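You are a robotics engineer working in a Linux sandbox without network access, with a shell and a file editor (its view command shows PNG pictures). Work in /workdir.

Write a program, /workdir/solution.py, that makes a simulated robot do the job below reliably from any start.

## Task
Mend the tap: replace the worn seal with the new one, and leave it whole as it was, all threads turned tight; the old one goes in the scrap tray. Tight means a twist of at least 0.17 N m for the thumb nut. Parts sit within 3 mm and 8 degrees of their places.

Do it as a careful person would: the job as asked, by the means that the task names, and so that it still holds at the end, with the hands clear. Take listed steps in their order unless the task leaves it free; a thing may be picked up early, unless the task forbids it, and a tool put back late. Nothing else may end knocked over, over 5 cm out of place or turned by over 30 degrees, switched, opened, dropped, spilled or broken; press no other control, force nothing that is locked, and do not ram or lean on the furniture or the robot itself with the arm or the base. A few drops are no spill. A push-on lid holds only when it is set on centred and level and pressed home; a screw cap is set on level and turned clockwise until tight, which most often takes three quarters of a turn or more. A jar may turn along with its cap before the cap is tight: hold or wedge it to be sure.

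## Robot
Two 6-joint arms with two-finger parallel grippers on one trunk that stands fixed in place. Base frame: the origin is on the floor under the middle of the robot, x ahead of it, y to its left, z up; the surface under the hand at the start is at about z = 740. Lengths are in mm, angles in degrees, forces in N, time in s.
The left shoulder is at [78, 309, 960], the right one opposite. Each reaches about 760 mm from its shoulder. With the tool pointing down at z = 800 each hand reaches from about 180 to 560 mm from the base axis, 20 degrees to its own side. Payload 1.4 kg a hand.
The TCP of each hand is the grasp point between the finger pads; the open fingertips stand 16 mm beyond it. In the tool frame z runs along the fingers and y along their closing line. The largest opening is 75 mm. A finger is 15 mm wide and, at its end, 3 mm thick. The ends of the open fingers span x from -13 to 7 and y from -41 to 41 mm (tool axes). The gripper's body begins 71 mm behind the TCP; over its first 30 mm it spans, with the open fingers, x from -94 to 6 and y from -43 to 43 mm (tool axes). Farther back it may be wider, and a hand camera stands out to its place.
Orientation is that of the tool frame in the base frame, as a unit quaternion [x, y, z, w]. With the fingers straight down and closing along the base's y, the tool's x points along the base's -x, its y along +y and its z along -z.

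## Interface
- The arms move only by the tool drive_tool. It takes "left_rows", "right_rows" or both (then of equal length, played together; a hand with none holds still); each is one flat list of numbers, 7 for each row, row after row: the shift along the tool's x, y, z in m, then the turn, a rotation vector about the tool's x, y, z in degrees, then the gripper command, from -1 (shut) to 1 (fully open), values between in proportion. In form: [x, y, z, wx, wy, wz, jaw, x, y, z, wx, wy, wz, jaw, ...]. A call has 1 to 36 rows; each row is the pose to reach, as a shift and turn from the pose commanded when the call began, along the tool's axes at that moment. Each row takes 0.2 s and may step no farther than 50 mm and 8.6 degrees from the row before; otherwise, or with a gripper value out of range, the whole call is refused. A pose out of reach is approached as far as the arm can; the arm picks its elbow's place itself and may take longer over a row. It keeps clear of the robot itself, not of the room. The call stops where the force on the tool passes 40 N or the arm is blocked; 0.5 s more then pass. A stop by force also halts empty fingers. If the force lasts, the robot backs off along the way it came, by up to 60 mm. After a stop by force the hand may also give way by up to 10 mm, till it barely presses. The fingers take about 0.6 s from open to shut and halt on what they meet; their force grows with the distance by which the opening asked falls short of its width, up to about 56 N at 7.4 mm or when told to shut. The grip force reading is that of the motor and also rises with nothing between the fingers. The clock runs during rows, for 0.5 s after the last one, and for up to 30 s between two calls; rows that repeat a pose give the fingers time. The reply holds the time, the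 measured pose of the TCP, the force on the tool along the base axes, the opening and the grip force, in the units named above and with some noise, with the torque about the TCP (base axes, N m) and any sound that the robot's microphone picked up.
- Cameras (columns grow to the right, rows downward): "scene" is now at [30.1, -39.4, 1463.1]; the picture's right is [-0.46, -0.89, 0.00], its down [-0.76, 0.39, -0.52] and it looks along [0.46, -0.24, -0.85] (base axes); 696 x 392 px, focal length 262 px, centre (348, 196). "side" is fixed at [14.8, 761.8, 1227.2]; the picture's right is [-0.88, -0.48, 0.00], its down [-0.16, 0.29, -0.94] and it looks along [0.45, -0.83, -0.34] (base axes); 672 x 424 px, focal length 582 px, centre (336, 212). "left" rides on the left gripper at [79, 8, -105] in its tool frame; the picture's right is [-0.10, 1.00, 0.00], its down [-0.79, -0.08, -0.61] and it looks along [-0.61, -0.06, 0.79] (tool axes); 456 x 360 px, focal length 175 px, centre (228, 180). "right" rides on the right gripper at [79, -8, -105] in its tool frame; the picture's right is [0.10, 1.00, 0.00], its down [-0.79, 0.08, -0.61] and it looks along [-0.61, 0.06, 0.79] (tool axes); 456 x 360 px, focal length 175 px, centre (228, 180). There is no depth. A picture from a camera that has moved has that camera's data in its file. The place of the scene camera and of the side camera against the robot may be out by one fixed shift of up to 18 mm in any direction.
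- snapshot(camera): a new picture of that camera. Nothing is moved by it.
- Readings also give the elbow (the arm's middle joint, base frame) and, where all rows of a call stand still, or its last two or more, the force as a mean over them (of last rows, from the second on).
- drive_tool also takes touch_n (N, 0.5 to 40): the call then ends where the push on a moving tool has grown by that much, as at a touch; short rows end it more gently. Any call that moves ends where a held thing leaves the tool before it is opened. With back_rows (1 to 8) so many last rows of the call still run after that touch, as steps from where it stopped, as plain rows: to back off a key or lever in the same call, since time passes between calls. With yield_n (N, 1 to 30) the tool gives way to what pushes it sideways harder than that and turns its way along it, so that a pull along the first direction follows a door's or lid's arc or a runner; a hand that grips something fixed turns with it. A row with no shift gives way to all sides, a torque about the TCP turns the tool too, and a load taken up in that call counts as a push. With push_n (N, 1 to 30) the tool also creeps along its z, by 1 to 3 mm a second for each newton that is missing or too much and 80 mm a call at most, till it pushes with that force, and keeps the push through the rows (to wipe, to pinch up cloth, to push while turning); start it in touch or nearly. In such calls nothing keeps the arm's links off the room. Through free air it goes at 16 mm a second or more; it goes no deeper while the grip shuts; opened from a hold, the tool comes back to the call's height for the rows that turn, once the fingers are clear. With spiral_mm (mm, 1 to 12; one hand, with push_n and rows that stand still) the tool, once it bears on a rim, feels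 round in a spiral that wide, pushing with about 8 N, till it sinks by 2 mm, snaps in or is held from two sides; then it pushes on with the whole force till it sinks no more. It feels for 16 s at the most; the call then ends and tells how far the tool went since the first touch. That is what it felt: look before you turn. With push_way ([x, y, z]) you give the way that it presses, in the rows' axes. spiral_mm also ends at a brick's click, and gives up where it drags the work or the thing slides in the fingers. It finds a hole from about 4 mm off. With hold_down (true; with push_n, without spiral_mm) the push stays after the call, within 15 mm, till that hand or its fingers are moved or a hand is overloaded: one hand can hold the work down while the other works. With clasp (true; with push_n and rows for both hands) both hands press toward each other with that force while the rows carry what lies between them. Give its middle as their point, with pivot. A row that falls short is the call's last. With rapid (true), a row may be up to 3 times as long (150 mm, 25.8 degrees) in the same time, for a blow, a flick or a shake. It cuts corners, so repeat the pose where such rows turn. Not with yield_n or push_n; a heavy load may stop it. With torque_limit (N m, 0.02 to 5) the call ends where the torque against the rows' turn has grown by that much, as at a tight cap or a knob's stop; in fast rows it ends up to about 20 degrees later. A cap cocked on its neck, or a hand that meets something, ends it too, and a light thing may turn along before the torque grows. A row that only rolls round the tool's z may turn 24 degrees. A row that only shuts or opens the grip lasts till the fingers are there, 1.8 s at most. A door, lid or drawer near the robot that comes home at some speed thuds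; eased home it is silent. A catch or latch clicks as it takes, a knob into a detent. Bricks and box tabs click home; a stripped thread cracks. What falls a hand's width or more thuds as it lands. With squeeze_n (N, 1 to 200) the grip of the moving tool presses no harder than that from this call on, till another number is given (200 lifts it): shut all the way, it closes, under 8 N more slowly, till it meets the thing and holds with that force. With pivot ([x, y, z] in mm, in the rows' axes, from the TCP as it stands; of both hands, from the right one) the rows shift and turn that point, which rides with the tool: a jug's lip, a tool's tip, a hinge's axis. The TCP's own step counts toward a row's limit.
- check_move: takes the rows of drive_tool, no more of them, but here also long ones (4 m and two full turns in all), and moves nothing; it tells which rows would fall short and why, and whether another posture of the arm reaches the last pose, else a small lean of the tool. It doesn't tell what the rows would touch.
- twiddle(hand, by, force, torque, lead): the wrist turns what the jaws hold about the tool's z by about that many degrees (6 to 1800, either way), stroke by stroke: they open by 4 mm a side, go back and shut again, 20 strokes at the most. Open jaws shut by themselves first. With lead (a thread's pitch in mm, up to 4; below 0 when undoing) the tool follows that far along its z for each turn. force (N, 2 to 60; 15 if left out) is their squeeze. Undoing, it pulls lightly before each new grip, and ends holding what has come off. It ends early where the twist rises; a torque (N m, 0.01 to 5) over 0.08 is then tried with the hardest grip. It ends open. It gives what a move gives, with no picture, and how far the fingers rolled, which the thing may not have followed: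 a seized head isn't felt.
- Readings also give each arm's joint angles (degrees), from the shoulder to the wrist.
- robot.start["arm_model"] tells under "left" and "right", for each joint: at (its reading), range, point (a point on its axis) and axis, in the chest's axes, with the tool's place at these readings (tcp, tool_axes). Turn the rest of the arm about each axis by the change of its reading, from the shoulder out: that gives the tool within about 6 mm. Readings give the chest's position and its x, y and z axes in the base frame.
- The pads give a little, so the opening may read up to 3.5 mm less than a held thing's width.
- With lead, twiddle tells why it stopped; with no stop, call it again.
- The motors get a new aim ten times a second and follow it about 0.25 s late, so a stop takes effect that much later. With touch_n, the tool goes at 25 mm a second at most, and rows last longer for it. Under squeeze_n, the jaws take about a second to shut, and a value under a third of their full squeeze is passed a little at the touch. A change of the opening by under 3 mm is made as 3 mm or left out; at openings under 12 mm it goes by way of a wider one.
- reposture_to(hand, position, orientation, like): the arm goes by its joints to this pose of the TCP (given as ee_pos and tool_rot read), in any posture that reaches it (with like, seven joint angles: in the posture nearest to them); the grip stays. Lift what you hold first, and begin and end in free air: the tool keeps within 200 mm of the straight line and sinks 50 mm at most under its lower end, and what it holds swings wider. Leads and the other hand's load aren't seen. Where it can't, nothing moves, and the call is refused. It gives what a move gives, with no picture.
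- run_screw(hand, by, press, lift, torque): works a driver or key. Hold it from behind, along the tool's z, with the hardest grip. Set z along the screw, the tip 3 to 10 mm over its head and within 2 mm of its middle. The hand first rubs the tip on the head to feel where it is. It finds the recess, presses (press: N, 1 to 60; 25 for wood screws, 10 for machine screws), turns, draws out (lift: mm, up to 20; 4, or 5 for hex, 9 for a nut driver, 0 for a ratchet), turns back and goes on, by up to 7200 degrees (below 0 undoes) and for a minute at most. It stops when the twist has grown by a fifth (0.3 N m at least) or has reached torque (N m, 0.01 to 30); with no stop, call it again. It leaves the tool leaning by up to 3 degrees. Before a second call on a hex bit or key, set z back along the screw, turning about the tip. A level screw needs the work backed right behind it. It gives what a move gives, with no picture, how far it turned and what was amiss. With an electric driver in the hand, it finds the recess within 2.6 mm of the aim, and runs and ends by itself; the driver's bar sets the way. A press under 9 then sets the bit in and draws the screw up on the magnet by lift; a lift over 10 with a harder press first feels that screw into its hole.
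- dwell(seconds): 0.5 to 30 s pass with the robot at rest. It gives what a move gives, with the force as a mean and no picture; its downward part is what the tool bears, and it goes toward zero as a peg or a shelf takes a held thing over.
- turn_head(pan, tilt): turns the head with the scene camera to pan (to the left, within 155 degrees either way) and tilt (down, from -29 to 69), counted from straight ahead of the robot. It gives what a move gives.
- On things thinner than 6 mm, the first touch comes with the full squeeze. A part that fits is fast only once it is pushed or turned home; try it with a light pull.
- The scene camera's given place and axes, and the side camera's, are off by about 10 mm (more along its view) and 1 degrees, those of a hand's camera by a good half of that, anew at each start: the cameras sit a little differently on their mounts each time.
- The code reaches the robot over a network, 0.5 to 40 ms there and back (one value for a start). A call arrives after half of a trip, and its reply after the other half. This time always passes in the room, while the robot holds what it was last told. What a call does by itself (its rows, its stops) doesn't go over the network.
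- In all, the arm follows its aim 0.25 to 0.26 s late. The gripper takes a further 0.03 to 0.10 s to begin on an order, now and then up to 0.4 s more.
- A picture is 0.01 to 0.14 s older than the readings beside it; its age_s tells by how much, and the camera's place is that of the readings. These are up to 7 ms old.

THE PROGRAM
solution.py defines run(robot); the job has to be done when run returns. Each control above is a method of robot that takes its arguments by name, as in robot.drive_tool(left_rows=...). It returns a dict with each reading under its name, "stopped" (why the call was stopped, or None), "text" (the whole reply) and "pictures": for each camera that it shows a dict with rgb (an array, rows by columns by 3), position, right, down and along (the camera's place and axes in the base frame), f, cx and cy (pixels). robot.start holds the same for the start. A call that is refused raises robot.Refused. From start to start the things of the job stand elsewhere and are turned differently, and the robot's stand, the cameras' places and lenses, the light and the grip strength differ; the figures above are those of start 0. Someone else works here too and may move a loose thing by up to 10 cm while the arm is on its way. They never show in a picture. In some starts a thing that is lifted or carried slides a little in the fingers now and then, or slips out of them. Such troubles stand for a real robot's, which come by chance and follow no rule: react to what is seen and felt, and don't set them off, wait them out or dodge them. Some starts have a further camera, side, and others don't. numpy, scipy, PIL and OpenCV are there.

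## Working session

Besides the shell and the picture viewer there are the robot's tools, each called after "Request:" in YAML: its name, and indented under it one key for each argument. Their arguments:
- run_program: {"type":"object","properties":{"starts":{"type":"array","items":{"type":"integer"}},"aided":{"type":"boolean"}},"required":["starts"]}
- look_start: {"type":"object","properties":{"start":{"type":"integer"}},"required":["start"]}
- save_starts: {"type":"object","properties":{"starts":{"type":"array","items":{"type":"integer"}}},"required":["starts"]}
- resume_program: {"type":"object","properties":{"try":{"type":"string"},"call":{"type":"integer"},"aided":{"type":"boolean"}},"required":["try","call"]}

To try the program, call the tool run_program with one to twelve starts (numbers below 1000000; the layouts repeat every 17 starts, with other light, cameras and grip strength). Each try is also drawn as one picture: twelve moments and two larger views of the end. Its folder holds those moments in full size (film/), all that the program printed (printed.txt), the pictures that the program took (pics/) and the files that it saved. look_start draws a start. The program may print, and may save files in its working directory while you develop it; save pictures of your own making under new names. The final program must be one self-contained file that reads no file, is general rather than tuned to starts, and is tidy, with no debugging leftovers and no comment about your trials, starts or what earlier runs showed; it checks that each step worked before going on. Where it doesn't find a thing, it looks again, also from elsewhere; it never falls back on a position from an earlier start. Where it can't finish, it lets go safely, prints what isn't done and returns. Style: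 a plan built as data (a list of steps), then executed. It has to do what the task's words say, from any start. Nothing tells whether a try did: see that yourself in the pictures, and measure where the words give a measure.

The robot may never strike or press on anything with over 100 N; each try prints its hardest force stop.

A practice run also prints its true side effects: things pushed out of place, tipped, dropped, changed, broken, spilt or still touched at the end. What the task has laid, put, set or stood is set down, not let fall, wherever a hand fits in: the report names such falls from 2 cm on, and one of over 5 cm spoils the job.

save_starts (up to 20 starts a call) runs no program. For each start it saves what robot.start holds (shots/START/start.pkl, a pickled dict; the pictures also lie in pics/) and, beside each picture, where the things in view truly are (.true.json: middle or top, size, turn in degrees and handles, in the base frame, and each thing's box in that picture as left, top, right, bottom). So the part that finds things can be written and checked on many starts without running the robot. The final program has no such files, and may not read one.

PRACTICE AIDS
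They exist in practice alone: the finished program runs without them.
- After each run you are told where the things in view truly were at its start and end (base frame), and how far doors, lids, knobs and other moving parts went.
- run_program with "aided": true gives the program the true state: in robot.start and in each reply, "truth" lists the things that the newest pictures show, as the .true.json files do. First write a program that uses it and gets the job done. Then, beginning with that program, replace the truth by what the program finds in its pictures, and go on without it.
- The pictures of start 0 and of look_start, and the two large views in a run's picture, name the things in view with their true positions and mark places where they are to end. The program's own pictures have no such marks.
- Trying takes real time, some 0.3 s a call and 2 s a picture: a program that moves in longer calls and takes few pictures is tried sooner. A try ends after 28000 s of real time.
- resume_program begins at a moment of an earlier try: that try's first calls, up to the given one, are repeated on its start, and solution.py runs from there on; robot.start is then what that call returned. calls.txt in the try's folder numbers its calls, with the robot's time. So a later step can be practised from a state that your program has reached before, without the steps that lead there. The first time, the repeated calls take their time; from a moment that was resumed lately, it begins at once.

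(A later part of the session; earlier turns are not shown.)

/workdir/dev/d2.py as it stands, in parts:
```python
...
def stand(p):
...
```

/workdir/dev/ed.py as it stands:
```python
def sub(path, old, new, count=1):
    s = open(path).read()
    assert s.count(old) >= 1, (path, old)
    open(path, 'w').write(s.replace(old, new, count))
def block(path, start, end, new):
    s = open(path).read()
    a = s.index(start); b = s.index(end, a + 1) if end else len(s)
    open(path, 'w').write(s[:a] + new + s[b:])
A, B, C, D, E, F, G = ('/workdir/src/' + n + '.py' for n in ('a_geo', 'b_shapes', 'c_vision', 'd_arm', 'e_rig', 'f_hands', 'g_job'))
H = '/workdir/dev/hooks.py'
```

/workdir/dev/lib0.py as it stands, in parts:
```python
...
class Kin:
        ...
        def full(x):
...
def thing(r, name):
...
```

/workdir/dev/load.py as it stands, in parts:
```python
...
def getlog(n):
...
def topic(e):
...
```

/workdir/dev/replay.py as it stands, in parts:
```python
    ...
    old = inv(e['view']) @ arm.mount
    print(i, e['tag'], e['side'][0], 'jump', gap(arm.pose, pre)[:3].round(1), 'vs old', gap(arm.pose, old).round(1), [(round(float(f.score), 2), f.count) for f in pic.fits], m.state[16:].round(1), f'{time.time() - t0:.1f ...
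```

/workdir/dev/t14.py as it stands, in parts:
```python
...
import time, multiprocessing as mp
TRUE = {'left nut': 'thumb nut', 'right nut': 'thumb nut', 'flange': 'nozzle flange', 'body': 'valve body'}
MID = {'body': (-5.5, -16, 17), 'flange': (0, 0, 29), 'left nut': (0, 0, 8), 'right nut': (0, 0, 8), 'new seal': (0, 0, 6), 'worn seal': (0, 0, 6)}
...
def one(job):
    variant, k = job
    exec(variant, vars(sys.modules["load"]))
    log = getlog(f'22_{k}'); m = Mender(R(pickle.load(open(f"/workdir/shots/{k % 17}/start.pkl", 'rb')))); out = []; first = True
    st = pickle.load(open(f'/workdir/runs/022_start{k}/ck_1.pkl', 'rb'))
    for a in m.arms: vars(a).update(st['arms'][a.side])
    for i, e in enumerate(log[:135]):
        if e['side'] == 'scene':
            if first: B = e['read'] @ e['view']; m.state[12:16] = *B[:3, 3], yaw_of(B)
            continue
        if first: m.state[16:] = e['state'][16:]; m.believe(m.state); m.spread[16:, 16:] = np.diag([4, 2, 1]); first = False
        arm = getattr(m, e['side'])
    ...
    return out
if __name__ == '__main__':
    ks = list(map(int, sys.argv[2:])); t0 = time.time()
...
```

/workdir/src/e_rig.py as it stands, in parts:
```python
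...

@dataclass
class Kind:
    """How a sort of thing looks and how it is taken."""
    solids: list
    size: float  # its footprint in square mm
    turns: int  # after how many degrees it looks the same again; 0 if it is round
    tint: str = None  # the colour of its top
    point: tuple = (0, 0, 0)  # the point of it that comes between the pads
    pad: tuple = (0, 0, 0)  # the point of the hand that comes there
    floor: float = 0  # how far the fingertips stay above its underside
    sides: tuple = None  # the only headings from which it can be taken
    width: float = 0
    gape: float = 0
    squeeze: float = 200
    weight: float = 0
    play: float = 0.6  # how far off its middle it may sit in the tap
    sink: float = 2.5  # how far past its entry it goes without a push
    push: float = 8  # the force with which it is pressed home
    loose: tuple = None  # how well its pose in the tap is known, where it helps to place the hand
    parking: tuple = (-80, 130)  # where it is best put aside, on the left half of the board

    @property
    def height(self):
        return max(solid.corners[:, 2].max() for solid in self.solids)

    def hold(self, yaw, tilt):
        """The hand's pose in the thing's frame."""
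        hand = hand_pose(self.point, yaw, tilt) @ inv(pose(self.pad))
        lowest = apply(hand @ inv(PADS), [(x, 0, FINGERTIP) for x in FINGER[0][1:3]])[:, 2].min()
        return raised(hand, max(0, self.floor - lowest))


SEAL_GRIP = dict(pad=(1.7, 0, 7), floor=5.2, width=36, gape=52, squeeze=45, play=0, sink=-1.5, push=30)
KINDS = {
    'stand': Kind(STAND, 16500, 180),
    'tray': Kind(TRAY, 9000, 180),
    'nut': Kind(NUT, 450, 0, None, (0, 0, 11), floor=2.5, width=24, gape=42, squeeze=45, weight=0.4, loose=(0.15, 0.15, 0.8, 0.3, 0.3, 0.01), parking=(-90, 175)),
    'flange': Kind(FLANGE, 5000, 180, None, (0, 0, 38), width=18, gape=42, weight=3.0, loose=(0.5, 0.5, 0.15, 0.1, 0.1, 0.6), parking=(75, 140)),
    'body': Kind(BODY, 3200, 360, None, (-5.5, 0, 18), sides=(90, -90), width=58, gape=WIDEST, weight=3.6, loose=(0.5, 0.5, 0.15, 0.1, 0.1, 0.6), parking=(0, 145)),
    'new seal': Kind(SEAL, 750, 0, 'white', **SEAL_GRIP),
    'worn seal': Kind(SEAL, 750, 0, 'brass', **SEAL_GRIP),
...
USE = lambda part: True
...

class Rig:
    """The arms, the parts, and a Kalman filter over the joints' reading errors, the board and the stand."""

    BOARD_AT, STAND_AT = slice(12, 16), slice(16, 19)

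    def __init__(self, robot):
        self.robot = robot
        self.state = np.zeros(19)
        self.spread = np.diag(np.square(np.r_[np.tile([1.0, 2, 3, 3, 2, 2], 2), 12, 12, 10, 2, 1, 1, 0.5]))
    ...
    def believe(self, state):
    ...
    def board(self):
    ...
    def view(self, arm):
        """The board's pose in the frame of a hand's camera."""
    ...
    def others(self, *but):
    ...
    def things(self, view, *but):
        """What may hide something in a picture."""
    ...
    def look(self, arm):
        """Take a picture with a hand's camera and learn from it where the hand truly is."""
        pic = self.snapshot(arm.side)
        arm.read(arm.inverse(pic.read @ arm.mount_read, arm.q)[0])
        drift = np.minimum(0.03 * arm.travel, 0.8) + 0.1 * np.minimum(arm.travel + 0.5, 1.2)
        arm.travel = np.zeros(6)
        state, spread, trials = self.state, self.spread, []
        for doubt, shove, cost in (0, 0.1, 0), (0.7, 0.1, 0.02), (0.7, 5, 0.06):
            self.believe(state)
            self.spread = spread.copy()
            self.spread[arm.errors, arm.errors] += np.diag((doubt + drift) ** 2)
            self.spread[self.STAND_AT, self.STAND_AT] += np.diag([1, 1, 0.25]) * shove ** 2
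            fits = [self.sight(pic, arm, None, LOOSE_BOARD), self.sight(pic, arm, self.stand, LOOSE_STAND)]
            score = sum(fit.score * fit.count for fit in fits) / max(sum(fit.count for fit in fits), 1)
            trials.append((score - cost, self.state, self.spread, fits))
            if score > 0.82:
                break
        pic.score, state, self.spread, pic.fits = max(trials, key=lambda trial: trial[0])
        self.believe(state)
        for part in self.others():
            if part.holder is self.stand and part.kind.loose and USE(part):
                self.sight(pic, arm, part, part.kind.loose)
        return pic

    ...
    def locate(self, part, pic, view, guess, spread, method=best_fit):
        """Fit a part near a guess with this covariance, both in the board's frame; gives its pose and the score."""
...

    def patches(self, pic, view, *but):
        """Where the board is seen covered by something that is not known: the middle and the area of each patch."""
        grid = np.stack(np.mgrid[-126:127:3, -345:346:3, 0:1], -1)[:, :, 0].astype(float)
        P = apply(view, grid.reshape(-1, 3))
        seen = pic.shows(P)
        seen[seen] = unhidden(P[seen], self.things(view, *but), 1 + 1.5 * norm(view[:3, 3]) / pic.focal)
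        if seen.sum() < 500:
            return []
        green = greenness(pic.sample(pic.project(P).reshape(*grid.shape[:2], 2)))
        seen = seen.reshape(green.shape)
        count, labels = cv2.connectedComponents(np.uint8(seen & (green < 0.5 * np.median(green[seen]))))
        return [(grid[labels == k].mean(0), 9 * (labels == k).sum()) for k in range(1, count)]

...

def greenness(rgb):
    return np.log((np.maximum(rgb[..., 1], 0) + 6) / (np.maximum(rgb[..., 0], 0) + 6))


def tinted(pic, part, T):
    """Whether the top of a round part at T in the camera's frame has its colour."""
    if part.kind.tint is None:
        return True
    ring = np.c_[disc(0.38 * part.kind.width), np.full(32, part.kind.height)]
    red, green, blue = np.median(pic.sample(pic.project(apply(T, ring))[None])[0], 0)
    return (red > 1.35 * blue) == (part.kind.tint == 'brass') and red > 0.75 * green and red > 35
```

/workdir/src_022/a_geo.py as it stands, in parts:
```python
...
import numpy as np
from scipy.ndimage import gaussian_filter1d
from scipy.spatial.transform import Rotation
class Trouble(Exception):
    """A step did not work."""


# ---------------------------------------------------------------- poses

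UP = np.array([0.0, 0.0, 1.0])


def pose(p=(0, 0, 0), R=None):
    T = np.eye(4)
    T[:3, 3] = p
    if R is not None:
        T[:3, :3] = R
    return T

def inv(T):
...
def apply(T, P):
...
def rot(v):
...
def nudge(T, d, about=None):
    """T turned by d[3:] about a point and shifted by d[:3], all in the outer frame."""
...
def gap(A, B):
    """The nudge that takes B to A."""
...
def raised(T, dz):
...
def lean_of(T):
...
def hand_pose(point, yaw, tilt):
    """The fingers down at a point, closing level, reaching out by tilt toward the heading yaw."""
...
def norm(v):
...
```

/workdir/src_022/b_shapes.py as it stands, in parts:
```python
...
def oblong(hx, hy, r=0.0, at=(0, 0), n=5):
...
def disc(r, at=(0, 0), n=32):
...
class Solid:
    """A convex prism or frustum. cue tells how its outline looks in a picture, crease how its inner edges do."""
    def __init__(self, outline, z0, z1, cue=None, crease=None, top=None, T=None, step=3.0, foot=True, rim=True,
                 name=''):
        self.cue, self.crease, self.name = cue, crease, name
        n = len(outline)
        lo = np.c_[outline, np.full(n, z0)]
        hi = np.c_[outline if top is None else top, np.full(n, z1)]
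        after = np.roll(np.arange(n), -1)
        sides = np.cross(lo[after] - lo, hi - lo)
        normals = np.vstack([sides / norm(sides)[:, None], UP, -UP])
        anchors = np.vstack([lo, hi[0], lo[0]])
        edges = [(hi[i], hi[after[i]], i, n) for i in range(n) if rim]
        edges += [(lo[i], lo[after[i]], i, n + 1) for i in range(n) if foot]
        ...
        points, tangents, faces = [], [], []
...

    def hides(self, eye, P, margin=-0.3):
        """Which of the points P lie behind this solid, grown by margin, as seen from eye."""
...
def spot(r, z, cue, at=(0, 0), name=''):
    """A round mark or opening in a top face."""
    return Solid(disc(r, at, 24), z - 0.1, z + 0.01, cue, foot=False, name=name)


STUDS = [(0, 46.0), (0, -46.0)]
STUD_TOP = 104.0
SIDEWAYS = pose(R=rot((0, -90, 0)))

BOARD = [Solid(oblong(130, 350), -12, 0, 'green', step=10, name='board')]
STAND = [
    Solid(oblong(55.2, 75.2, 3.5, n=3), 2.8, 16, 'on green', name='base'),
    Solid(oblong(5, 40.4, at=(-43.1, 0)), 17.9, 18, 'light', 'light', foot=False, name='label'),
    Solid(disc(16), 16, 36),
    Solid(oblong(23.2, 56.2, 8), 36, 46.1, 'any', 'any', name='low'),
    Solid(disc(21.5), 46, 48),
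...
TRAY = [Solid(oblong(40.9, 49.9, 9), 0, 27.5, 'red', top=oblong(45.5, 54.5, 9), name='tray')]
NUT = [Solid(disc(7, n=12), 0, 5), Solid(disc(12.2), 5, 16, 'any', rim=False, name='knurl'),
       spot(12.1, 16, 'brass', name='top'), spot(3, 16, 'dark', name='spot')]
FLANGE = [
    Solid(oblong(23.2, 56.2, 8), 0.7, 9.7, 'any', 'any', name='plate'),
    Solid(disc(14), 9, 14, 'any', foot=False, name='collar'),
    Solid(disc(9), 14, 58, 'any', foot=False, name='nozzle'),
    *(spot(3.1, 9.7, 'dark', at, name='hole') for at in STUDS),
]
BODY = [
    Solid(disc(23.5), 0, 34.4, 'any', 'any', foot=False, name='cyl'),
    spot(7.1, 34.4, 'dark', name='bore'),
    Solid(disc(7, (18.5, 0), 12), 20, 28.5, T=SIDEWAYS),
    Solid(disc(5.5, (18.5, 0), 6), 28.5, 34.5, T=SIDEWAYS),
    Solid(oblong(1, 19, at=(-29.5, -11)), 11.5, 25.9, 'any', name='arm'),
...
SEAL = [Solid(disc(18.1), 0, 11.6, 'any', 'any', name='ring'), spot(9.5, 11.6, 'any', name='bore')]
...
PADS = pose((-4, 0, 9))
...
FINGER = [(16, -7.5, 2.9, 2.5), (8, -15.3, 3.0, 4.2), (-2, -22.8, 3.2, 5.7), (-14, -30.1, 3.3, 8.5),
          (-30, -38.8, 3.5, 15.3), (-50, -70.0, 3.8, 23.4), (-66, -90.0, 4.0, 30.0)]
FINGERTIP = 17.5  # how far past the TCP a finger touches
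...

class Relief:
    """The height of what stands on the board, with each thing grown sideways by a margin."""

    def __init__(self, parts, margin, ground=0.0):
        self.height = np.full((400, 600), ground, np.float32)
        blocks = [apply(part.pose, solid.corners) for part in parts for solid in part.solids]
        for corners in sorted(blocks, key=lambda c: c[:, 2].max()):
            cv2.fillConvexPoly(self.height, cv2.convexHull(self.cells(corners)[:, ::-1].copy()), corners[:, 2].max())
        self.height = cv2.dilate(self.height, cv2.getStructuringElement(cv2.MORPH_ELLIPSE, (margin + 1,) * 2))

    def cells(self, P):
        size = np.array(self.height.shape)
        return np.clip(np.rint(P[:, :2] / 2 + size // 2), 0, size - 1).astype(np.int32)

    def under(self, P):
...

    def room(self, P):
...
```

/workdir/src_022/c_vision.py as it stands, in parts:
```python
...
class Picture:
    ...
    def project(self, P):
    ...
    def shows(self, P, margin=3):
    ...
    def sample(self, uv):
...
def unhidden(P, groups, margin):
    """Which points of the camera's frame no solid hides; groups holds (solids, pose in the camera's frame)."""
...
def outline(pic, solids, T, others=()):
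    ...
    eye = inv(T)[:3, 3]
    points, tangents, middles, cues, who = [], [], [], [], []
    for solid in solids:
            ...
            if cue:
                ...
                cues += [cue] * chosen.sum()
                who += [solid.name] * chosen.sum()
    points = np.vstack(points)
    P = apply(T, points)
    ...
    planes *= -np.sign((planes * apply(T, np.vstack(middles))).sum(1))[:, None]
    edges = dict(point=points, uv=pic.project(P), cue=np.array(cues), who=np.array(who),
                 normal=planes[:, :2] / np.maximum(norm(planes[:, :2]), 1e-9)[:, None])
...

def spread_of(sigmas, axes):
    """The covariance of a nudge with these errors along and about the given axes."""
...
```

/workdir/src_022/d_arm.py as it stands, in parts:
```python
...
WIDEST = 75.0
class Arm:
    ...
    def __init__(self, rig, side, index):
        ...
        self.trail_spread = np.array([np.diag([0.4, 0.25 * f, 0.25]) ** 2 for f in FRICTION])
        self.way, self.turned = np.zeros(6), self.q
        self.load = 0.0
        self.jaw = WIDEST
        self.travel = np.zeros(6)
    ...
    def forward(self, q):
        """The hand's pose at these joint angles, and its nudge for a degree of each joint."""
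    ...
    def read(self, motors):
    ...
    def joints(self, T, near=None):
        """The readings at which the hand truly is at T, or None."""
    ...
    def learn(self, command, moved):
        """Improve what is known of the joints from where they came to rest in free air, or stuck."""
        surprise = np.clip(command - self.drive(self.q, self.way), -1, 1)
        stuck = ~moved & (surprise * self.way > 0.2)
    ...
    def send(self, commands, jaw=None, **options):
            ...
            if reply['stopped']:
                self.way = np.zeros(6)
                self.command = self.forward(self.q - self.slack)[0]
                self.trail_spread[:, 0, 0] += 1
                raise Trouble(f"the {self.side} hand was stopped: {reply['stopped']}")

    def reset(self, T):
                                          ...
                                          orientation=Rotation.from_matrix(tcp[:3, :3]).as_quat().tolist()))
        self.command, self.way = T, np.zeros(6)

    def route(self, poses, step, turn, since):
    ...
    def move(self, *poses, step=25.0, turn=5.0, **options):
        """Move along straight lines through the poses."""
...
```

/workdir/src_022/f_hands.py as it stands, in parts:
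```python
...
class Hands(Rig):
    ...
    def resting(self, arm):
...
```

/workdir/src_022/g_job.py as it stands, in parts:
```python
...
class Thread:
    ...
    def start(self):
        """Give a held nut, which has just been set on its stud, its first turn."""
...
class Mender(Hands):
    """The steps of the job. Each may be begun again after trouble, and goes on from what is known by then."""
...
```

```bash
cd /workdir/dev && python3 - <<'EOF'
from ed import *
import re
# ---- shapes
s = open(B).read()
s = re.sub(r",\s*name='[a-z]*'", '', s)
s = s.replace(", name=name", "").replace("self.cue, self.crease, self.name = cue, crease, name", "self.cue, self.crease = cue, crease")
open(B, 'w').write(s)
block(B, "NUT = [", "FLANGE = [", '''NUT = [
    Solid(disc(7, n=16), 0, 5, 'any', rim=False),
    Solid(disc(12.2), 5, 16, 'any', rim=False),
    spot(12.1, 16, 'brass'),
    *(Solid(disc(3, n=24), z - 0.05, z + 0.05, 'dark') for z in (0, 16)),
]
''')
block(B, "class Relief:", "    def cells(", '''class Relief:
    """The height of the board and of what stands on it, with each thing grown sideways by a margin."""

    def __init__(self, parts, margin, ground=0.0):
        self.height = np.full((400, 600), ground - BOARD_THICKNESS, np.float32)
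        blocks = [BOARD[0].corners + ground * UP]
        blocks += [apply(part.pose, solid.corners) for part in parts for solid in part.solids]
        for corners in sorted(blocks, key=lambda c: c[:, 2].max()):
            if corners[:, 2].max() >= ground - BOARD_THICKNESS:
                hull = cv2.convexHull(self.cells(corners)[:, ::-1].copy())
                cv2.fillConvexPoly(self.height, hull, corners[:, 2].max())
        self.height = cv2.dilate(self.height, cv2.getStructuringElement(cv2.MORPH_ELLIPSE, (margin + 1,) * 2))

''')
sub(B, "BOARD = [Solid(oblong(130, 350), -12, 0,", "BOARD = [Solid(oblong(130, 350), -BOARD_THICKNESS, 0,")
sub(B, "STUD_TOP = 104.0\n", "STUD_TOP = 104.0\nBOARD_THICKNESS = 12.0\n")
# ---- vision
sub(C, "points, tangents, middles, cues, who = [], [], [], [], []", "points, tangents, middles, cues = [], [], [], []")
sub(C, "                who += [solid.name] * chosen.sum()\n", "")
sub(C, "cue=np.array(cues), who=np.array(who),", "cue=np.array(cues),")
# ---- arm
sub(A, '''    """A step did not work."""
''', '''    """A step did not work."""


class Stopped(Trouble):
    """The robot has stopped a move."""


class Lost(Trouble):
    """A part is not where it was believed to be."""

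    def __init__(self, part):
        super().__init__(f'the {part.name} is not where it was')
        self.part = part
''')
sub(A, "from scipy.ndimage import gaussian_filter1d", "from scipy.ndimage import gaussian_filter, gaussian_filter1d, maximum_filter")
sub(D, '''        self.way, self.turned = np.zeros(6), self.q
        self.load = 0.0
''', '''        self.trusted = self.trail.copy()  # the same, from before the hand last came near anything
        self.way, self.turned = np.zeros(6), self.q
        self.stale = False  # whether a stop has left the commanded pose in doubt
        self.load = 0.0
''')
sub(D, '''        surprise = np.clip(command''', '''        if self.stale:
            return
        surprise = np.clip(command''')
sub(D, '''                self.way = np.zeros(6)
                self.command = self.forward(self.q - self.slack)[0]
                self.trail_spread[:, 0, 0] += 1
                raise Trouble(''', '''                self.way, self.stale = np.zeros(6), True
                self.command = self.forward(self.q - self.slack)[0]
                raise Stopped(''')
sub(D, "        self.command, self.way = T, np.zeros(6)\n", "        self.command, self.way, self.stale = T, np.zeros(6), False\n")
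# ---- rig
block(E, "@dataclass", "class Rig:", '''@dataclass
class Kind:
    """How a sort of thing looks and how it is taken."""
    solids: list
    size: float  # its footprint in square mm
    turns: int  # after how many degrees it looks the same again; 0 if it is round
    tint: str = None  # the colour by which a small thing is picked out
    tips: tuple = ()  # the turns after which it can also come to lie
    topple: float = 40  # from how far off such a rest it falls into it
    point: tuple = (0, 0, 0)  # the point of it that comes between the pads
    pad: tuple = (0, 0, 0)  # the point of the hand that comes there
    floor: float = 2  # how far the fingertips stay above its underside
    sides: tuple = None  # the only headings from which it can be taken
    width: float = 0
    gape: float = 0
    squeeze: float = 200
    weight: float = 0
    play: float = 0.6  # how far off its middle it may sit in the tap
    sink: float = 2.5  # how far past its entry it goes without a push
    push: tuple = (3, 9)  # the least and the greatest force with which it is pressed home
    loose: tuple = None  # how well its pose in the tap is known, if that helps to tell where a hand is
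    parking: tuple = (-80, 130)  # where it is best put aside, on the left half of the board

    def __post_init__(self):
        self.points = np.vstack([solid.points for solid in self.solids])
        self.height = self.points[:, 2].max()

    def span(self, T):
        """How low and how high it reaches at a pose."""
        heights = apply(T, self.points)[:, 2]
        return heights.min(), heights.max()

    def lying(self, site, R):
        """Its pose when it lies over a point of its support, turned by R."""
        x, y, _ = R @ self.points.mean(0)
        return pose(site - np.array([x, y, self.span(pose(R=R))[0] - self.span(np.eye(4))[0]]), R)

    def hold(self, yaw, tilt, T=np.eye(4)):
        """The hand's pose in the thing's frame, when it takes the thing at T with its fingers closing level."""
        hand = hand_pose(apply(T, self.point), yaw, tilt) @ inv(pose(self.pad))
        lowest = apply(hand @ inv(PADS), [(x, 0, FINGERTIP) for x in FINGER[0][1:3]])[:, 2].min()
        return inv(T) @ raised(hand, max(0, self.span(T)[0] + self.floor - lowest))


SEAL_KIND = dict(tips=((0, 90, 0),), point=(0, 0, 5), pad=(1.7, 0, 7), floor=5.2, width=36, gape=52, squeeze=45,
                 play=0, sink=-1, push=(18, 33))
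KINDS = {
    'stand': Kind(STAND, 16500, 180),
    'tray': Kind(TRAY, 9000, 180),
    'nut': Kind(NUT, 450, 0, 'brass', tips=((0, 39, 0), (0, 90, 0), (0, 180, 0)), topple=19, point=(0, 0, 11),
                floor=2.5, width=24, gape=42, squeeze=45, weight=0.4, loose=(0.15, 0.15, 0.8, 0.3, 0.3, 0.01),
                parking=(-90, 175)),
    'flange': Kind(FLANGE, 5000, 180, tips=((0, 106, 0), (134, 0, 0)), point=(0, 0, 38), width=18, gape=42,
                   weight=3.0, loose=(0.5, 0.5, 0.15, 0.1, 0.1, 0.6), parking=(75, 140)),
    'body': Kind(BODY, 3200, 360, tips=((180, 0, 0),), point=(-5.5, 0, 18), sides=(90, -90), width=58, gape=WIDEST,
                 weight=3.6, parking=(0, 145)),
    'new seal': Kind(SEAL, 750, 0, 'white', **SEAL_KIND),
    'worn seal': Kind(SEAL, 750, 0, 'brass', **SEAL_KIND),
}
UPRIGHT = (0, 0, 0)
LOOSE_BOARD = (1.5, 1.5, 0.3, 0.05, 0.05, 0.05)
LOOSE_STAND = (0.1, 0.1, 0.1, 0.03, 0.03, 0.03)


class Part:
    """A loose thing. Its place is its pose in the frame of its holder: a hand, a part or (None) the board.

    home is its pose in the whole tap, entry the height at which it meets the studs or its seat.
    """

    def __init__(self, name, kind, place, holder=None, home=None, entry=None):
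        self.name, self.kind, self.solids = name, KINDS[kind], KINDS[kind].solids
        self.place, self.holder, self.home, self.entry = place, holder, home, entry

    @property
    def pose(self):
        return self.place if self.holder is None else self.holder.pose @ self.place

    @property
    def tipped(self):
        return lean_of(self.pose) > 25

    @property
    def gripped(self):
        return isinstance(self.holder, Arm) and self.holder.opening > self.kind.width - 8

    def put(self, T, holder):
        self.place, self.holder = T if holder is None else inv(holder.pose) @ T, holder


''')
sub(E, "part.holder is self.stand and part.kind.loose and USE(part):", "part.holder is self.stand and part.kind.loose:")
block(E, "    def patches(", "def greenness(", '''    def seen(self, pic, view, grid, *but):
        """The colours of a grid of points in a picture, and which of them nothing known hides."""
        P = apply(view, grid.reshape(-1, 3))
        seen = pic.shows(P)
        seen[seen] = unhidden(P[seen], self.things(view, *but), 1 + 1.5 * norm(view[:3, 3]) / pic.focal)
        return pic.sample(pic.project(P).reshape(*grid.shape[:2], 2)), seen.reshape(grid.shape[:2])

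    def patches(self, pic, view, *but):
        """Where the board is seen covered by something that is not known: the middle and the area of each patch."""
        grid = np.stack(np.mgrid[-126:127:3, -345:346:3, 0:1], -1)[:, :, 0].astype(float)
        rgb, seen = self.seen(pic, view, grid, *but)
        if seen.sum() < 500:
            return []
        green = greenness(rgb)
        count, labels = cv2.connectedComponents(np.uint8(seen & (green < 0.5 * np.median(green[seen]))))
        return [(grid[labels == k].mean(0), 9 * (labels == k).sum()) for k in range(1, count)]

    def specks(self, part, pic, view):
        """The likeliest places for a small part on the tap or beside the board, by its colour."""
        grid = np.stack(np.mgrid[-250:160:3, -420:421:3, 0:1], -1)[:, :, 0].astype(float)
        grid[..., 2] = Relief(self.others(part), 0).under(grid.reshape(-1, 3)).reshape(grid.shape[:2])
        rgb, seen = self.seen(pic, view, grid + 0.7 * part.kind.height * UP, part)
        red, green, blue = np.moveaxis(rgb, -1, 0)
        tint = np.minimum(red, 1.4 * green) - 1.2 * blue if part.kind.tint == 'brass' else rgb.min(-1)
        near, far = (gaussian_filter(tint * seen, s) / (gaussian_filter(seen * 1.0, s) + 0.05) for s in (2.5, 6))
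        merit = (near - far) * seen * (grid[..., 2] != 0)
        peaks = (merit > 8) & (merit == maximum_filter(merit, 11))
        return grid[peaks][np.argsort(-merit[peaks])[:3]]

    def sites(self, part, pic, view, anywhere):
        """Where a part may be, by a picture: points of its support, each with its doubt."""
        kind, eye = part.kind, inv(view)[:3, 3]
        riders = [other for other in self.others() if other.holder is part]
        sites = [(middle + (eye - middle) * (1, 1, 0) * 0.4 * min(kind.height, 30) / eye[2], 0.12 * np.sqrt(area) + 2)
                 for middle, area in self.patches(pic, view, part, *riders) if 0.3 * kind.size < area < 12 * kind.size]
        if anywhere and kind.tint:
            sites += [(site, 4.0) for site in self.specks(part, pic, view)]
        return sites

    def search(self, part, pic, view, anywhere=False):
        """Look for a part upright on the board, or anywhere and however it lies; gives its pose and the score."""
        kind, best = part.kind, (0.0, None)
        tips = [UPRIGHT, *kind.tips * anywhere]
        for (site, doubt), tip in itertools.product(self.sites(part, pic, view, anywhere), tips):
            turns = 360 if norm(tip) % 180 else kind.turns
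            spread = np.diag(np.square([doubt, doubt, 1, 0.2, 0.2, 12 if turns else 0.01]))
            for yaw in range(0, turns or 1, 30):
                guess = kind.lying(site, rot(yaw * UP) @ rot(tip))
                T, score = self.locate(part, pic, view, guess, spread, Fit)
                score -= 0.04 * (turns > kind.turns)
                if score > best[0] and (kind.solids is not SEAL or tinted(pic, part, view @ T)):
                    best = score, nudge(guess, gap(T, guess) * (1, 1, 0, 0, 0, 1))
        if anywhere and 0.3 < best[0] < 0.75:
            T, score = self.locate(part, pic, view, best[1], np.diag(np.square([5, 5, 5, 8, 8, 5])))
            best = (score - 0.12, T) if score - 0.12 > best[0] else best
        return best[::-1]


''')
sub(E, '''    if part.kind.tint is None:
        return True
''', '')
sub(E, "Whether the top of a round part at T", "Whether a seal at T")
EOF
cat > t15.py <<'EOF'
# t15.py : rest hypotheses on logged pictures
from load import *
import time
class R:
    def __init__(s, start): s.start = start
def rig_of(e, k):
    m = Mender(R(pickle.load(open(f"/workdir/shots/{k % 17}/start.pkl", 'rb'))))
    m.believe(e['state'].copy())
    for a in m.arms:
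        T, a.opening = e['hands'][a.side]; a.q = a.joints(T)
        if a.side == e['side']: a.q, a.mount = e['q'].copy(), e['mount']
        if a.q is None: a.q = a.joints(inv(m.board) @ m.resting(a))
    for name, p in m.parts.items():
        if name == 'stand': continue
        T = e['parts'].get(name); p.holder, p.place = None, T
        if T is not None and p.home is not None and norm((inv(m.stand.pose) @ T - p.home)[:2, 3]) < 3 and T[2, 3] > 40: p.put(T, m.stand)
    return m
def by_tip(m, part, pic, view):
    out = []; kind = part.kind; tips = kind.tips
    for tip in (UPRIGHT, *tips):
        best = 0, None
        for site, doubt in m.sites(part, pic, view, True):
            turns = 360 if norm(tip) % 180 else kind.turns
            spread = np.diag(np.square([doubt, doubt, 1, 0.2, 0.2, 12 if turns else 0.01]))
            for yaw in range(0, turns or 1, 30):
                T, s = m.locate(part, pic, view, kind.lying(site, rot(yaw * UP) @ rot(tip)), spread, Fit)
                if s > best[0]: best = s, T
        out.append(f'{norm(tip):.0f}:{best[0]:.2f}@{best[1][:3, 3].round(0) if best[0] else ""}')
    return out
if __name__ == '__main__':
  for run, name, idx in (('22_44', 'right nut', [109, 111, 110]), ('20_33', 'right nut', [25, 28, 29, 30]), ('22_43', 'right nut', [128, 129]), ('22_35', 'left nut', None), ('22_46', 'right nut', None), ('22_50', 'left nut', None)):
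    log = getlog(run)
    idx = idx or [i for i, e in enumerate(log) if e['tag'] == 'screw ' + name][:2]
    for i in idx:
        e = log[i]; m = rig_of(e, int(run[3:])); t0 = time.time(); p = m.parts[name]
        print(run, i, e['side'], 'sites', [s.round(0) for s, _ in m.sites(p, topic(e), e['view'], True)], '\n    ', *by_tip(m, p, topic(e), e['view']), f'{time.time() - t0:.1f}s')
EOF
python3 t15.py
```

```text
22_44 109 right sites [array([-43., -99.,   0.]), array([ -22., -219.,   28.])] 
     0:0.44@[-43. -98.  -0.] 39:0.55@[ -48. -108.    4.] 90:0.53@[ -39. -103.   12.] 180:0.52@[-39. -94.  16.] 3.4s
22_44 111 right sites [array([-42., -99.,   0.])] 
     0:0.25@[ -43. -101.   -0.] 39:0.61@[ -48. -108.    4.] 90:0.51@[-52. -95.  12.] 180:0.38@[-39. -94.  16.] 1.9s
22_44 110 scene sites [array([ -44., -100.,    0.]), array([-13.,  45., 109.]), array([ -34., -261.,   28.]), array([-250., -366.,  -12.])] 
     0:1.00@[-18.  44. 109.] 39:0.82@[-13.  36. 114.] 90:0.81@[-40. -94.  12.] 180:0.62@[-15.  44. 125.] 4.1s
20_33 25 right sites [array([  77., -154.,    0.]), array([-232.,   48.,  -12.]), array([-94., 168.,  16.]), array([-232.,  -12.,  -12.])] 
     0:0.54@[  73. -155.   -0.] 39:0.76@[  81. -152.    4.] 90:0.66@[  67. -158.   12.] 180:0.75@[  74. -155.   16.] 5.1s
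20_33 28 scene sites [array([  -1., -209.,    0.]), array([  75., -155.,    0.]), array([-97., 177.,  16.]), array([-250.,  420.,  -12.]), array([ -40., -312.,   28.])] 
     0:1.00@[-101.  174.   16.] 39:0.82@[  66. -148.    4.] 90:0.73@[  58. -155.   12.] 180:0.70@[  73. -155.   16.] 5.3s
20_33 29 left sites [array([  76., -158.,    0.]), array([  32., -213.,   28.]), array([ -40., -291.,   28.]), array([ -37., -222.,   28.])] 
     0:0.59@[  72. -155.   -0.] 39:0.64@[  65. -156.    4.] 90:0.64@[  78. -165.   12.] 180:0.70@[  73. -156.   16.] 4.6s
20_33 30 left sites [array([  75., -159.,    0.]), array([  32., -216.,   28.]), array([ -37., -222.,   28.]), array([ -1., -57.,  94.])] 
     0:0.67@[  71. -153.   -0.] 39:0.66@[  67. -158.    4.] 90:0.59@[  72. -151.   12.] 180:0.70@[ -3. -58. 110.] 4.7s
22_43 128 right sites [array([-108.,  280.,    0.]), array([-103., -251.,    0.]), array([ -77., -169.,    0.]), array([ -81., -315.,    0.]), array([ -53., -212.,    0.]), array([ 90., 213.,   0.]), array([ 92., -71.,   0.]), array([ -34., -249.,   28.]), array([ -31., -288.,   28.])] 
     0:1.00@[ -91. -178.   -0.] 39:0.42@[ -74. -169.    4.] 90:0.37@[ -65. -169.   12.] 180:0.43@[ -32. -287.   43.] 10.9s
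22_43 129 right sites [array([-121.,  268.,    0.]), array([ -97., -299.,    0.]), array([-107., -250.,    0.]), array([ -74., -166.,    0.]), array([ -53., -210.,    0.]), array([ 80., 235.,   0.]), array([ 83., -82.,   0.]), array([  -1., -216.,   28.])] 
     0:1.00@[ -91. -178.   -0.] 39:0.47@[  -6. -213.   32.] 90:0.50@[  -8. -211.   40.] 180:0.54@[  -1. -217.   43.] 10.1s
22_35 89 left sites [array([-53., 132.,   0.]), array([-136.,  192.,  -12.])] 
     0:0.93@[-62. 134.  -0.] 39:0.45@[-140.  197.   -8.] 90:0.52@[-43. 133.  12.] 180:0.41@[-49. 130.  16.] 3.2s
22_35 90 left sites [array([-52., 131.,   0.]), array([-139.,  186.,  -12.])] 
     0:0.31@[-52. 132.   0.] 39:0.40@[-51. 133.   4.] 90:0.49@[-42. 132.  12.] 180:0.32@[-140.  186.    4.] 3.3s
22_46 105 right sites [array([ -84., -177.,    0.]), array([-232., -153.,  -12.]), array([ -40., -264.,   28.]), array([-229., -123.,  -12.])] 
     0:0.97@[ -92. -182.   -0.] 39:0.50@[-228. -123.   -8.] 90:0.57@[ -76. -172.   12.] 180:0.35@[ -41. -264.   44.] 6.2s
22_46 106 right sites [array([ -83., -176.,    0.]), array([ -43., -264.,   28.]), array([-226., -159.,  -12.]), array([-145., -264.,  -12.])] 
     0:0.37@[ -83. -176.    0.] 39:0.44@[ -44. -260.   33.] 90:0.57@[ -75. -171.   12.] 180:0.39@[ -45. -264.   44.] 6.2s
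22_50 90 left sites [array([-82., 178.,   0.]), array([109., 144.,   0.])] 
     0:0.70@[-91. 181.  -0.] 39:0.44@[-80. 177.   4.] 90:0.42@[-74. 172.  12.] 180:0.37@[-86. 179.  16.] 2.8s
22_50 91 left sites [array([-80., 176.,   0.]), array([-55., 107.,   0.]), array([ 103., -264.,    0.])] 
     0:0.25@[-79. 173.   0.] 39:0.40@[-80. 179.   4.] 90:0.40@[-72. 178.  12.] 180:0.35@[-78. 174.  16.] 4.0s
```

```bash
cd /workdir/dev && cat > t16.py <<'EOF'
from load import *
ims = []
for k in (34, 35, 36, 37, 38, 41, 42, 43, 44, 45, 46, 50):
    e = getlog(f'22_{k}')[0]; im = e['rgb']; h, w = im.shape[:2]; c = topic(e).project(apply(e['view'], (0, 0, 0))).astype(int)
    x0, y0 = np.clip(c[0] - 220, 0, w - 440), np.clip(c[1] - 150, 0, h - 280)
    im = np.ascontiguousarray(im[y0:y0 + 280, x0:x0 + 440]); cv2.putText(im, str(k), (4, 14), cv2.FONT_HERSHEY_SIMPLEX, 0.5, (255, 255, 0), 1); ims.append(im)
grid(ims, 3)
EOF
python3 t16.py
```

```text
(no output)
```

View /workdir/pics/m.png

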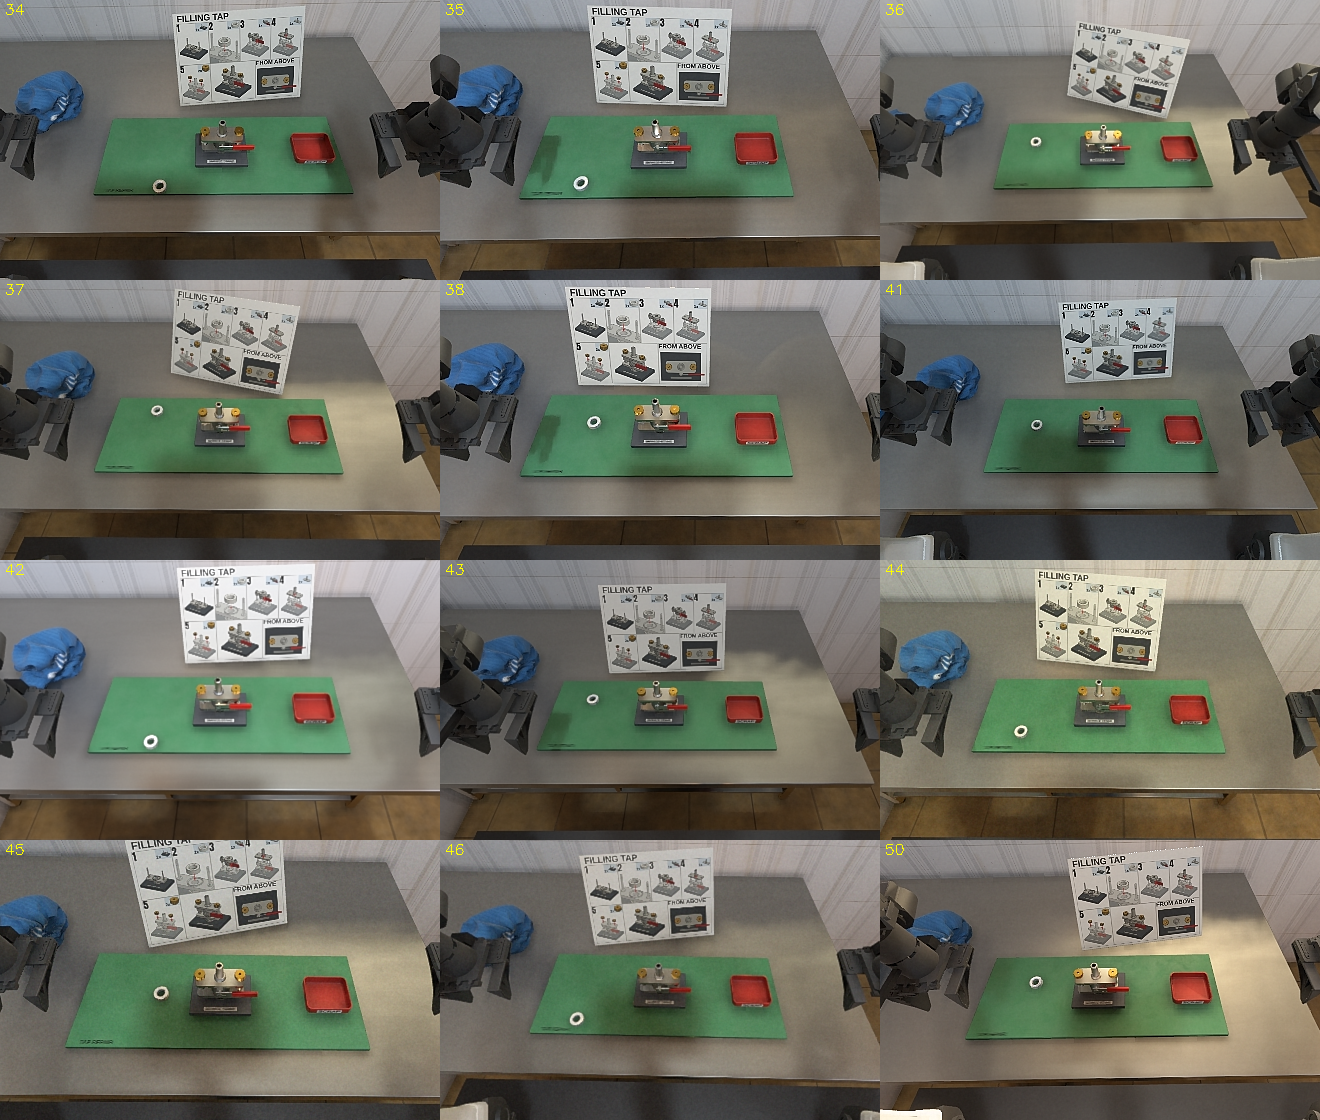

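```bash
cd /workdir/dev && python3 - <<'EOF'
from ed import *
sub(A, "from scipy.ndimage import gaussian_filter, gaussian_filter1d, maximum_filter", "from scipy.ndimage import gaussian_filter1d")
sub(C, "def spread_of(", '''def cover(pic, groups, size, corner=(0, 0), zoom=1.0):
    """Which pixels of a picture, or of an enlarged piece of it, these groups of solids cover."""
    mask = np.zeros(size[::-1], np.uint8)
    for solids, T in groups:
        for P in (apply(T, solid.corners) for solid in solids):
            if P[:, 2].min() > 10:
                cv2.fillConvexPoly(mask, cv2.convexHull(np.int32(16 * zoom * (pic.project(P) - corner))), 1, shift=4)
    return mask


def greenness(rgb):
    return np.log((np.maximum(rgb[..., 1], 0) + 6) / (np.maximum(rgb[..., 0], 0) + 6))


def brassiness(rgb):
    red, green, blue = np.moveaxis(rgb + 6, -1, 0)
    return np.clip(3 * np.log(red / blue) - 1.4, 0, 1) * (green > 0.52 * red)


class Blot:
    """Something unknown in a picture. filled tells which pixels show it, telling which ones could have."""

    SIDE = 96

    def __init__(self, pic, view, filled, telling):
        self.pic, self.view, self.camera = pic, view, inv(view)
        x, y, width, height = cv2.boundingRect(np.uint8(filled > 0.5))
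        half = 0.9 * max(width, height) + 3
        self.corner, self.zoom = np.array([x + width / 2, y + height / 2]) - half, self.SIDE / 2 / half
        enlarge = self.zoom * np.c_[np.eye(2), -self.corner]
        self.filled, self.telling = (cv2.warpAffine(np.float32(a), enlarge, (self.SIDE,) * 2) for a in (filled, telling))
        self.area = filled.sum() * (apply(view, self.point(self.filled, 10))[2] / pic.focal) ** 2

    def point(self, mask, z):
        """The point at the height z that is seen in the middle of a mask."""
        moments = cv2.moments(mask + np.float32(1e-6))
        middle = np.array([moments['m10'], moments['m01']]) / moments['m00']
        ray, eye = self.camera[:3, :3] @ self.pic.ray(self.corner + middle / self.zoom), self.camera[:3, 3]
        return eye + ray * (z - eye[2]) / min(ray[2], -0.01)

    def match(self, kind, T, rounds=3):
        """Slide a thing from T till it covers the blot; gives how well it does (0 to 1), and its pose."""
        z = np.mean(kind.span(T))
        for k in range(rounds + 1):
            mask = cover(self.pic, [(kind.solids, self.view @ T)], (self.SIDE,) * 2, self.corner, self.zoom)
            shown = mask * self.telling
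            if k < rounds:
                T = pose(self.point(self.filled, z) - self.point(shown, z)) @ T
        either = np.maximum(shown, self.filled).sum() + 0.2 * (mask - shown).sum()
        return np.minimum(shown, self.filled).sum() / either, T


def spread_of(''')
block(E, "    def seen(self", "def tinted(", '''    def blots(self, pic, view, part=None):
        """What a picture shows beside the known things: on the board, or anywhere if the part sought is brass."""
        but = [other for other in self.parts.values() if part and part in (other, other.holder)]
        camera, size = inv(view), tuple(pic.size)
        rays = pic.ray(np.moveaxis(np.indices(size), 0, -1).swapaxes(0, 1)) @ camera[:3, :3].T
        P = camera[:2, 3] - rays[..., :2] * camera[2, 3] / np.minimum(rays[..., 2:], -1e-3)
        free = cv2.dilate(cover(pic, self.things(view, *but), size), np.ones((5, 5))) == 0
        telling = free & (np.abs(P) < (127, 347)).all(-1)
        if telling.sum() < 500:
            return []
        green = greenness(pic.image)
        filled = telling * np.clip(2 - 3 * green / np.median(green[telling]), 0, 1)
        if part and part.kind.tint == 'brass':
            alike = [(other.solids, view @ other.pose) for other in self.others(part) if other.kind.tint == 'brass']
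            near = (np.abs(P + (50, 0)) < (210, 450)).all(-1) & ~cv2.dilate(cover(pic, alike, size), np.ones((5, 5))).view(bool)
            filled = np.maximum(filled, near * brassiness(pic.image))
            telling = np.maximum(filled, near & free | telling)
        count, labels, stats, _ = cv2.connectedComponentsWithStats(np.uint8(filled > 0.5))
        blots = [Blot(pic, view, filled * cv2.dilate(np.uint8(labels == k), np.ones((3, 3))), telling)
                 for k in range(1, count) if stats[k, cv2.CC_STAT_AREA] > 12]
        return [blot for blot in blots if blot.area > 130]

    def search(self, part, pic, view, anyhow=False):
        """Look for a part that stands on the board, or lies anyhow; gives the score and its likeliest pose."""
        kind, relief, matches = part.kind, Relief(self.others(part), 0), []
        for blot in self.blots(pic, view, part):
            if not 0.2 * kind.size < blot.area < 3 * kind.size:
                continue
            levels = np.unique(relief.height) if anyhow and kind.tint else []
            sites = [blot.point(blot.filled, level + 8) - 8 * UP for level in levels]
            sites = [site for site in sites if abs(relief.room(site[None])) < 0.1] or [blot.point(blot.filled, 0)]
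            for site, tip in itertools.product(sites, [UPRIGHT, *kind.tips * anyhow]):
                turns = 360 if norm(tip) % 180 else kind.turns
                turned = [blot.match(kind, kind.lying(site, rot(yaw * UP) @ rot(tip))) for yaw in range(0, turns or 1, 15)]
                matches += [(*match, blot, turns) for match in sorted(turned, key=lambda match: -match[0])[:3]]
        best = 0.0, None
        for _, guess, blot, turns in sorted(matches, key=lambda match: -match[0])[:9]:
            doubt = 2 + 0.02 * np.sqrt(kind.size)
            spread = np.diag(np.square([doubt, doubt, 1, 0.2, 0.2, 7 if turns else 0.01]))
            T, score = self.locate(part, pic, view, guess, spread, Fit)
            score = (score + 2 * blot.match(kind, T, 0)[0]) / 3 - 0.02 * (turns > kind.turns)
            if score > best[0] and (kind.solids is not SEAL or tinted(pic, part, view @ T)):
                best = score, nudge(guess, gap(T, guess) * (1, 1, 0, 0, 0, 1))
        return best


''')
EOF
cat > t15.py <<'EOF'
# t15.py : rest hypotheses on logged pictures
from load import *
import time
class R:
    def __init__(s, start): s.start = start
def rig_of(e, k):
    m = Mender(R(pickle.load(open(f"/workdir/shots/{k % 17}/start.pkl", 'rb'))))
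    m.believe(e['state'].copy())
    for a in m.arms:
        T, a.opening = e['hands'][a.side]; a.q = a.joints(T)
        if a.side == e['side']: a.q, a.mount = e['q'].copy(), e['mount']
        if a.q is None: a.q = a.joints(inv(m.board) @ m.resting(a))
    for name, p in m.parts.items():
        if name == 'stand': continue
        T = e['parts'].get(name); p.holder, p.place = None, T
        if T is not None and p.home is not None and norm((inv(m.stand.pose) @ T - p.home)[:2, 3]) < 3 and T[2, 3] > 40: p.put(T, m.stand)
    return m
def by_tip(m, part, pic, view):
    out = []; kind = part.kind; tips = kind.tips; L = sys.modules['load']
    for tip in (UPRIGHT, *tips):
        L.UPRIGHT = tip; kind.tips = (); s, T = m.search(part, pic, view, True)
        out.append(f'{norm(tip):.0f}:{s:.2f}@{apply(T, (0, 0, 8)).round(0) if s else ""}')
    kind.tips = tips; L.UPRIGHT = (0, 0, 0)
    return out
if __name__ == '__main__':
  for run, name, idx in (('22_44', 'right nut', [109, 111, 110]), ('20_33', 'right nut', [25, 28, 29, 30]), ('22_43', 'right nut', [128, 129]), ('22_35', 'left nut', None), ('22_46', 'right nut', None), ('22_50', 'left nut', None), ('22_41', 'left nut', None)):
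    log = getlog(run)
    idx = idx or [i for i, e in enumerate(log) if e['tag'] == 'screw ' + name][:2]
    for i in idx:
        e = log[i]; m = rig_of(e, int(run[3:])); t0 = time.time(); p = m.parts[name]
        print(run, i, e['side'], 'blots', [(b.point(b.filled, 8)[:2].round(0), round(b.area)) for b in m.blots(topic(e), e['view'], p)], '\n    ', *by_tip(m, p, topic(e), e['view']), f'{time.time() - t0:.1f}s')
EOF
python3 t15.py | sed 's/array//g'
```

```text
22_44 109 right blots [(([  16., -216.]), 538), (([-43., -97.]), 509), (([ 80., 175.]), 534)] 
     0:0.73@[-43. -98.   8.] 39:0.69@[-45. -99.  10.] 90:0.69@[-44. -97.  12.] 180:0.75@[-41. -93.   8.] 1.1s
22_44 111 right blots [(([  12., -212.]), 246), (([-43., -97.]), 513), (([ 84., 195.]), 1105)] 
     0:0.68@[-43. -98.   8.] 39:0.72@[-44. -98.  10.] 90:0.69@[-44. -96.  12.] 180:0.70@[-40. -93.   8.] 1.1s
22_44 110 scene blots [(([  58., -278.]), 169), (([ -45., -100.]), 509), (([-249.,   65.]), 5546), (([-252., -365.]), 2872), (([-260., -173.]), 296)] 
     0:0.77@[-47. -98.   8.] 39:0.77@[ -46. -101.   10.] 90:0.76@[-51. -99.  12.] 180:0.71@[ -43. -100.    8.] 1.0s
20_33 25 right blots [(([-226.,   15.]), 171), (([  74., -155.]), 570)] 
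     0:0.77@[  70. -157.    8.] 39:0.75@[  69. -157.   10.] 90:0.76@[  66. -160.   12.] 180:0.79@[  75. -155.    8.] 0.8s
20_33 28 scene blots [(([  72., -155.]), 486), (([-137.,  -98.]), 243), (([-234.,  164.]), 351), (([-238., -323.]), 1602)] 
     0:0.82@[  71. -155.    8.] 39:0.77@[  71. -156.   10.] 90:0.75@[  66. -155.   12.] 180:0.75@[  73. -155.    8.] 0.9s
20_33 29 left blots [(([   8., -211.]), 152), (([  73., -156.]), 447)] 
     0:0.76@[  71. -153.    8.] 39:0.70@[  69. -152.   10.] 90:0.72@[  72. -151.   12.] 180:0.74@[  74. -157.    8.] 0.6s
20_33 30 left blots [(([  12., -211.]), 140), (([  73., -156.]), 437)] 
     0:0.74@[  71. -153.    8.] 39:0.73@[  68. -152.   10.] 90:0.69@[  68. -153.   12.] 180:0.74@[  74. -157.    8.] 0.7s
22_43 128 right blots [(([ -88., -176.]), 434)] 
     0:0.92@[ -92. -178.    8.] 39:0.72@[ -97. -183.   10.] 90:0.66@[ -95. -184.   12.] 180:0.68@[ -84. -172.    8.] 0.5s
22_43 129 right blots [(([ -49., -280.]), 243), (([ -88., -175.]), 398)] 
     0:0.92@[ -92. -178.    8.] 39:0.61@[ -95. -182.   10.] 90:0.55@[ -97. -185.   12.] 180:0.64@[ -82. -172.    8.] 0.6s
22_35 89 left blots [(([-58., 134.]), 592), (([ -23., -200.]), 160)] 
     0:0.89@[-62. 134.   8.] 39:0.70@[-64. 135.  10.] 90:0.73@[-62. 134.  12.] 180:0.72@[-56. 133.   8.] 0.7s
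22_35 90 left blots [(([-59., 133.]), 584), (([  -7., -201.]), 293)] 
     0:0.90@[-62. 134.   8.] 39:0.71@[-62. 135.  10.] 90:0.72@[-66. 134.  12.] 180:0.65@[-56. 132.   8.] 0.8s
22_46 105 right blots [(([-226., -144.]), 380), (([ -48., -262.]), 164), (([ -89., -180.]), 526)] 
     0:0.92@[ -92. -182.    8.] 39:0.72@[ -93. -183.   10.] 90:0.74@[ -94. -186.   12.] 180:0.76@[ -88. -179.    8.] 0.9s
22_46 106 right blots [(([ -34., -235.]), 155), (([ -89., -181.]), 529)] 
     0:0.91@[ -92. -182.    8.] 39:0.74@[ -94. -184.   10.] 90:0.70@[ -95. -186.   12.] 180:0.75@[ -88. -179.    8.] 0.6s
22_50 90 left blots [(([-86., 179.]), 702), (([  30., -217.]), 185)] 
     0:0.72@[-90. 181.   8.] 39:0.69@[-91. 179.  10.] 90:0.68@[-95. 181.  12.] 180:0.62@[-85. 179.   8.] 0.5s
22_50 91 left blots [(([-85., 177.]), 740), (([-52., 105.]), 191), (([  31., -220.]), 186), (([  96., -250.]), 195)] 
     0:0.71@[-90. 180.   8.] 39:0.63@[-90. 181.  10.] 90:0.65@[-95. 181.  12.] 180:0.56@[-83. 178.   8.] 1.2s
22_41 93 left blots [(([-83., 182.]), 563), (([  -8., -212.]), 532)] 
     0:0.86@[-86. 183.   8.] 39:0.74@[-86. 184.  10.] 90:0.76@[-89. 187.  12.] 180:0.75@[-80. 181.   8.] 0.6s
22_41 94 left blots [(([-83., 182.]), 556), (([  -1., -214.]), 594)] 
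     0:0.90@[-86. 183.   8.] 39:0.73@[-87. 182.  10.] 90:0.75@[-89. 186.  12.] 180:0.74@[-81. 180.   8.] 0.6s
```

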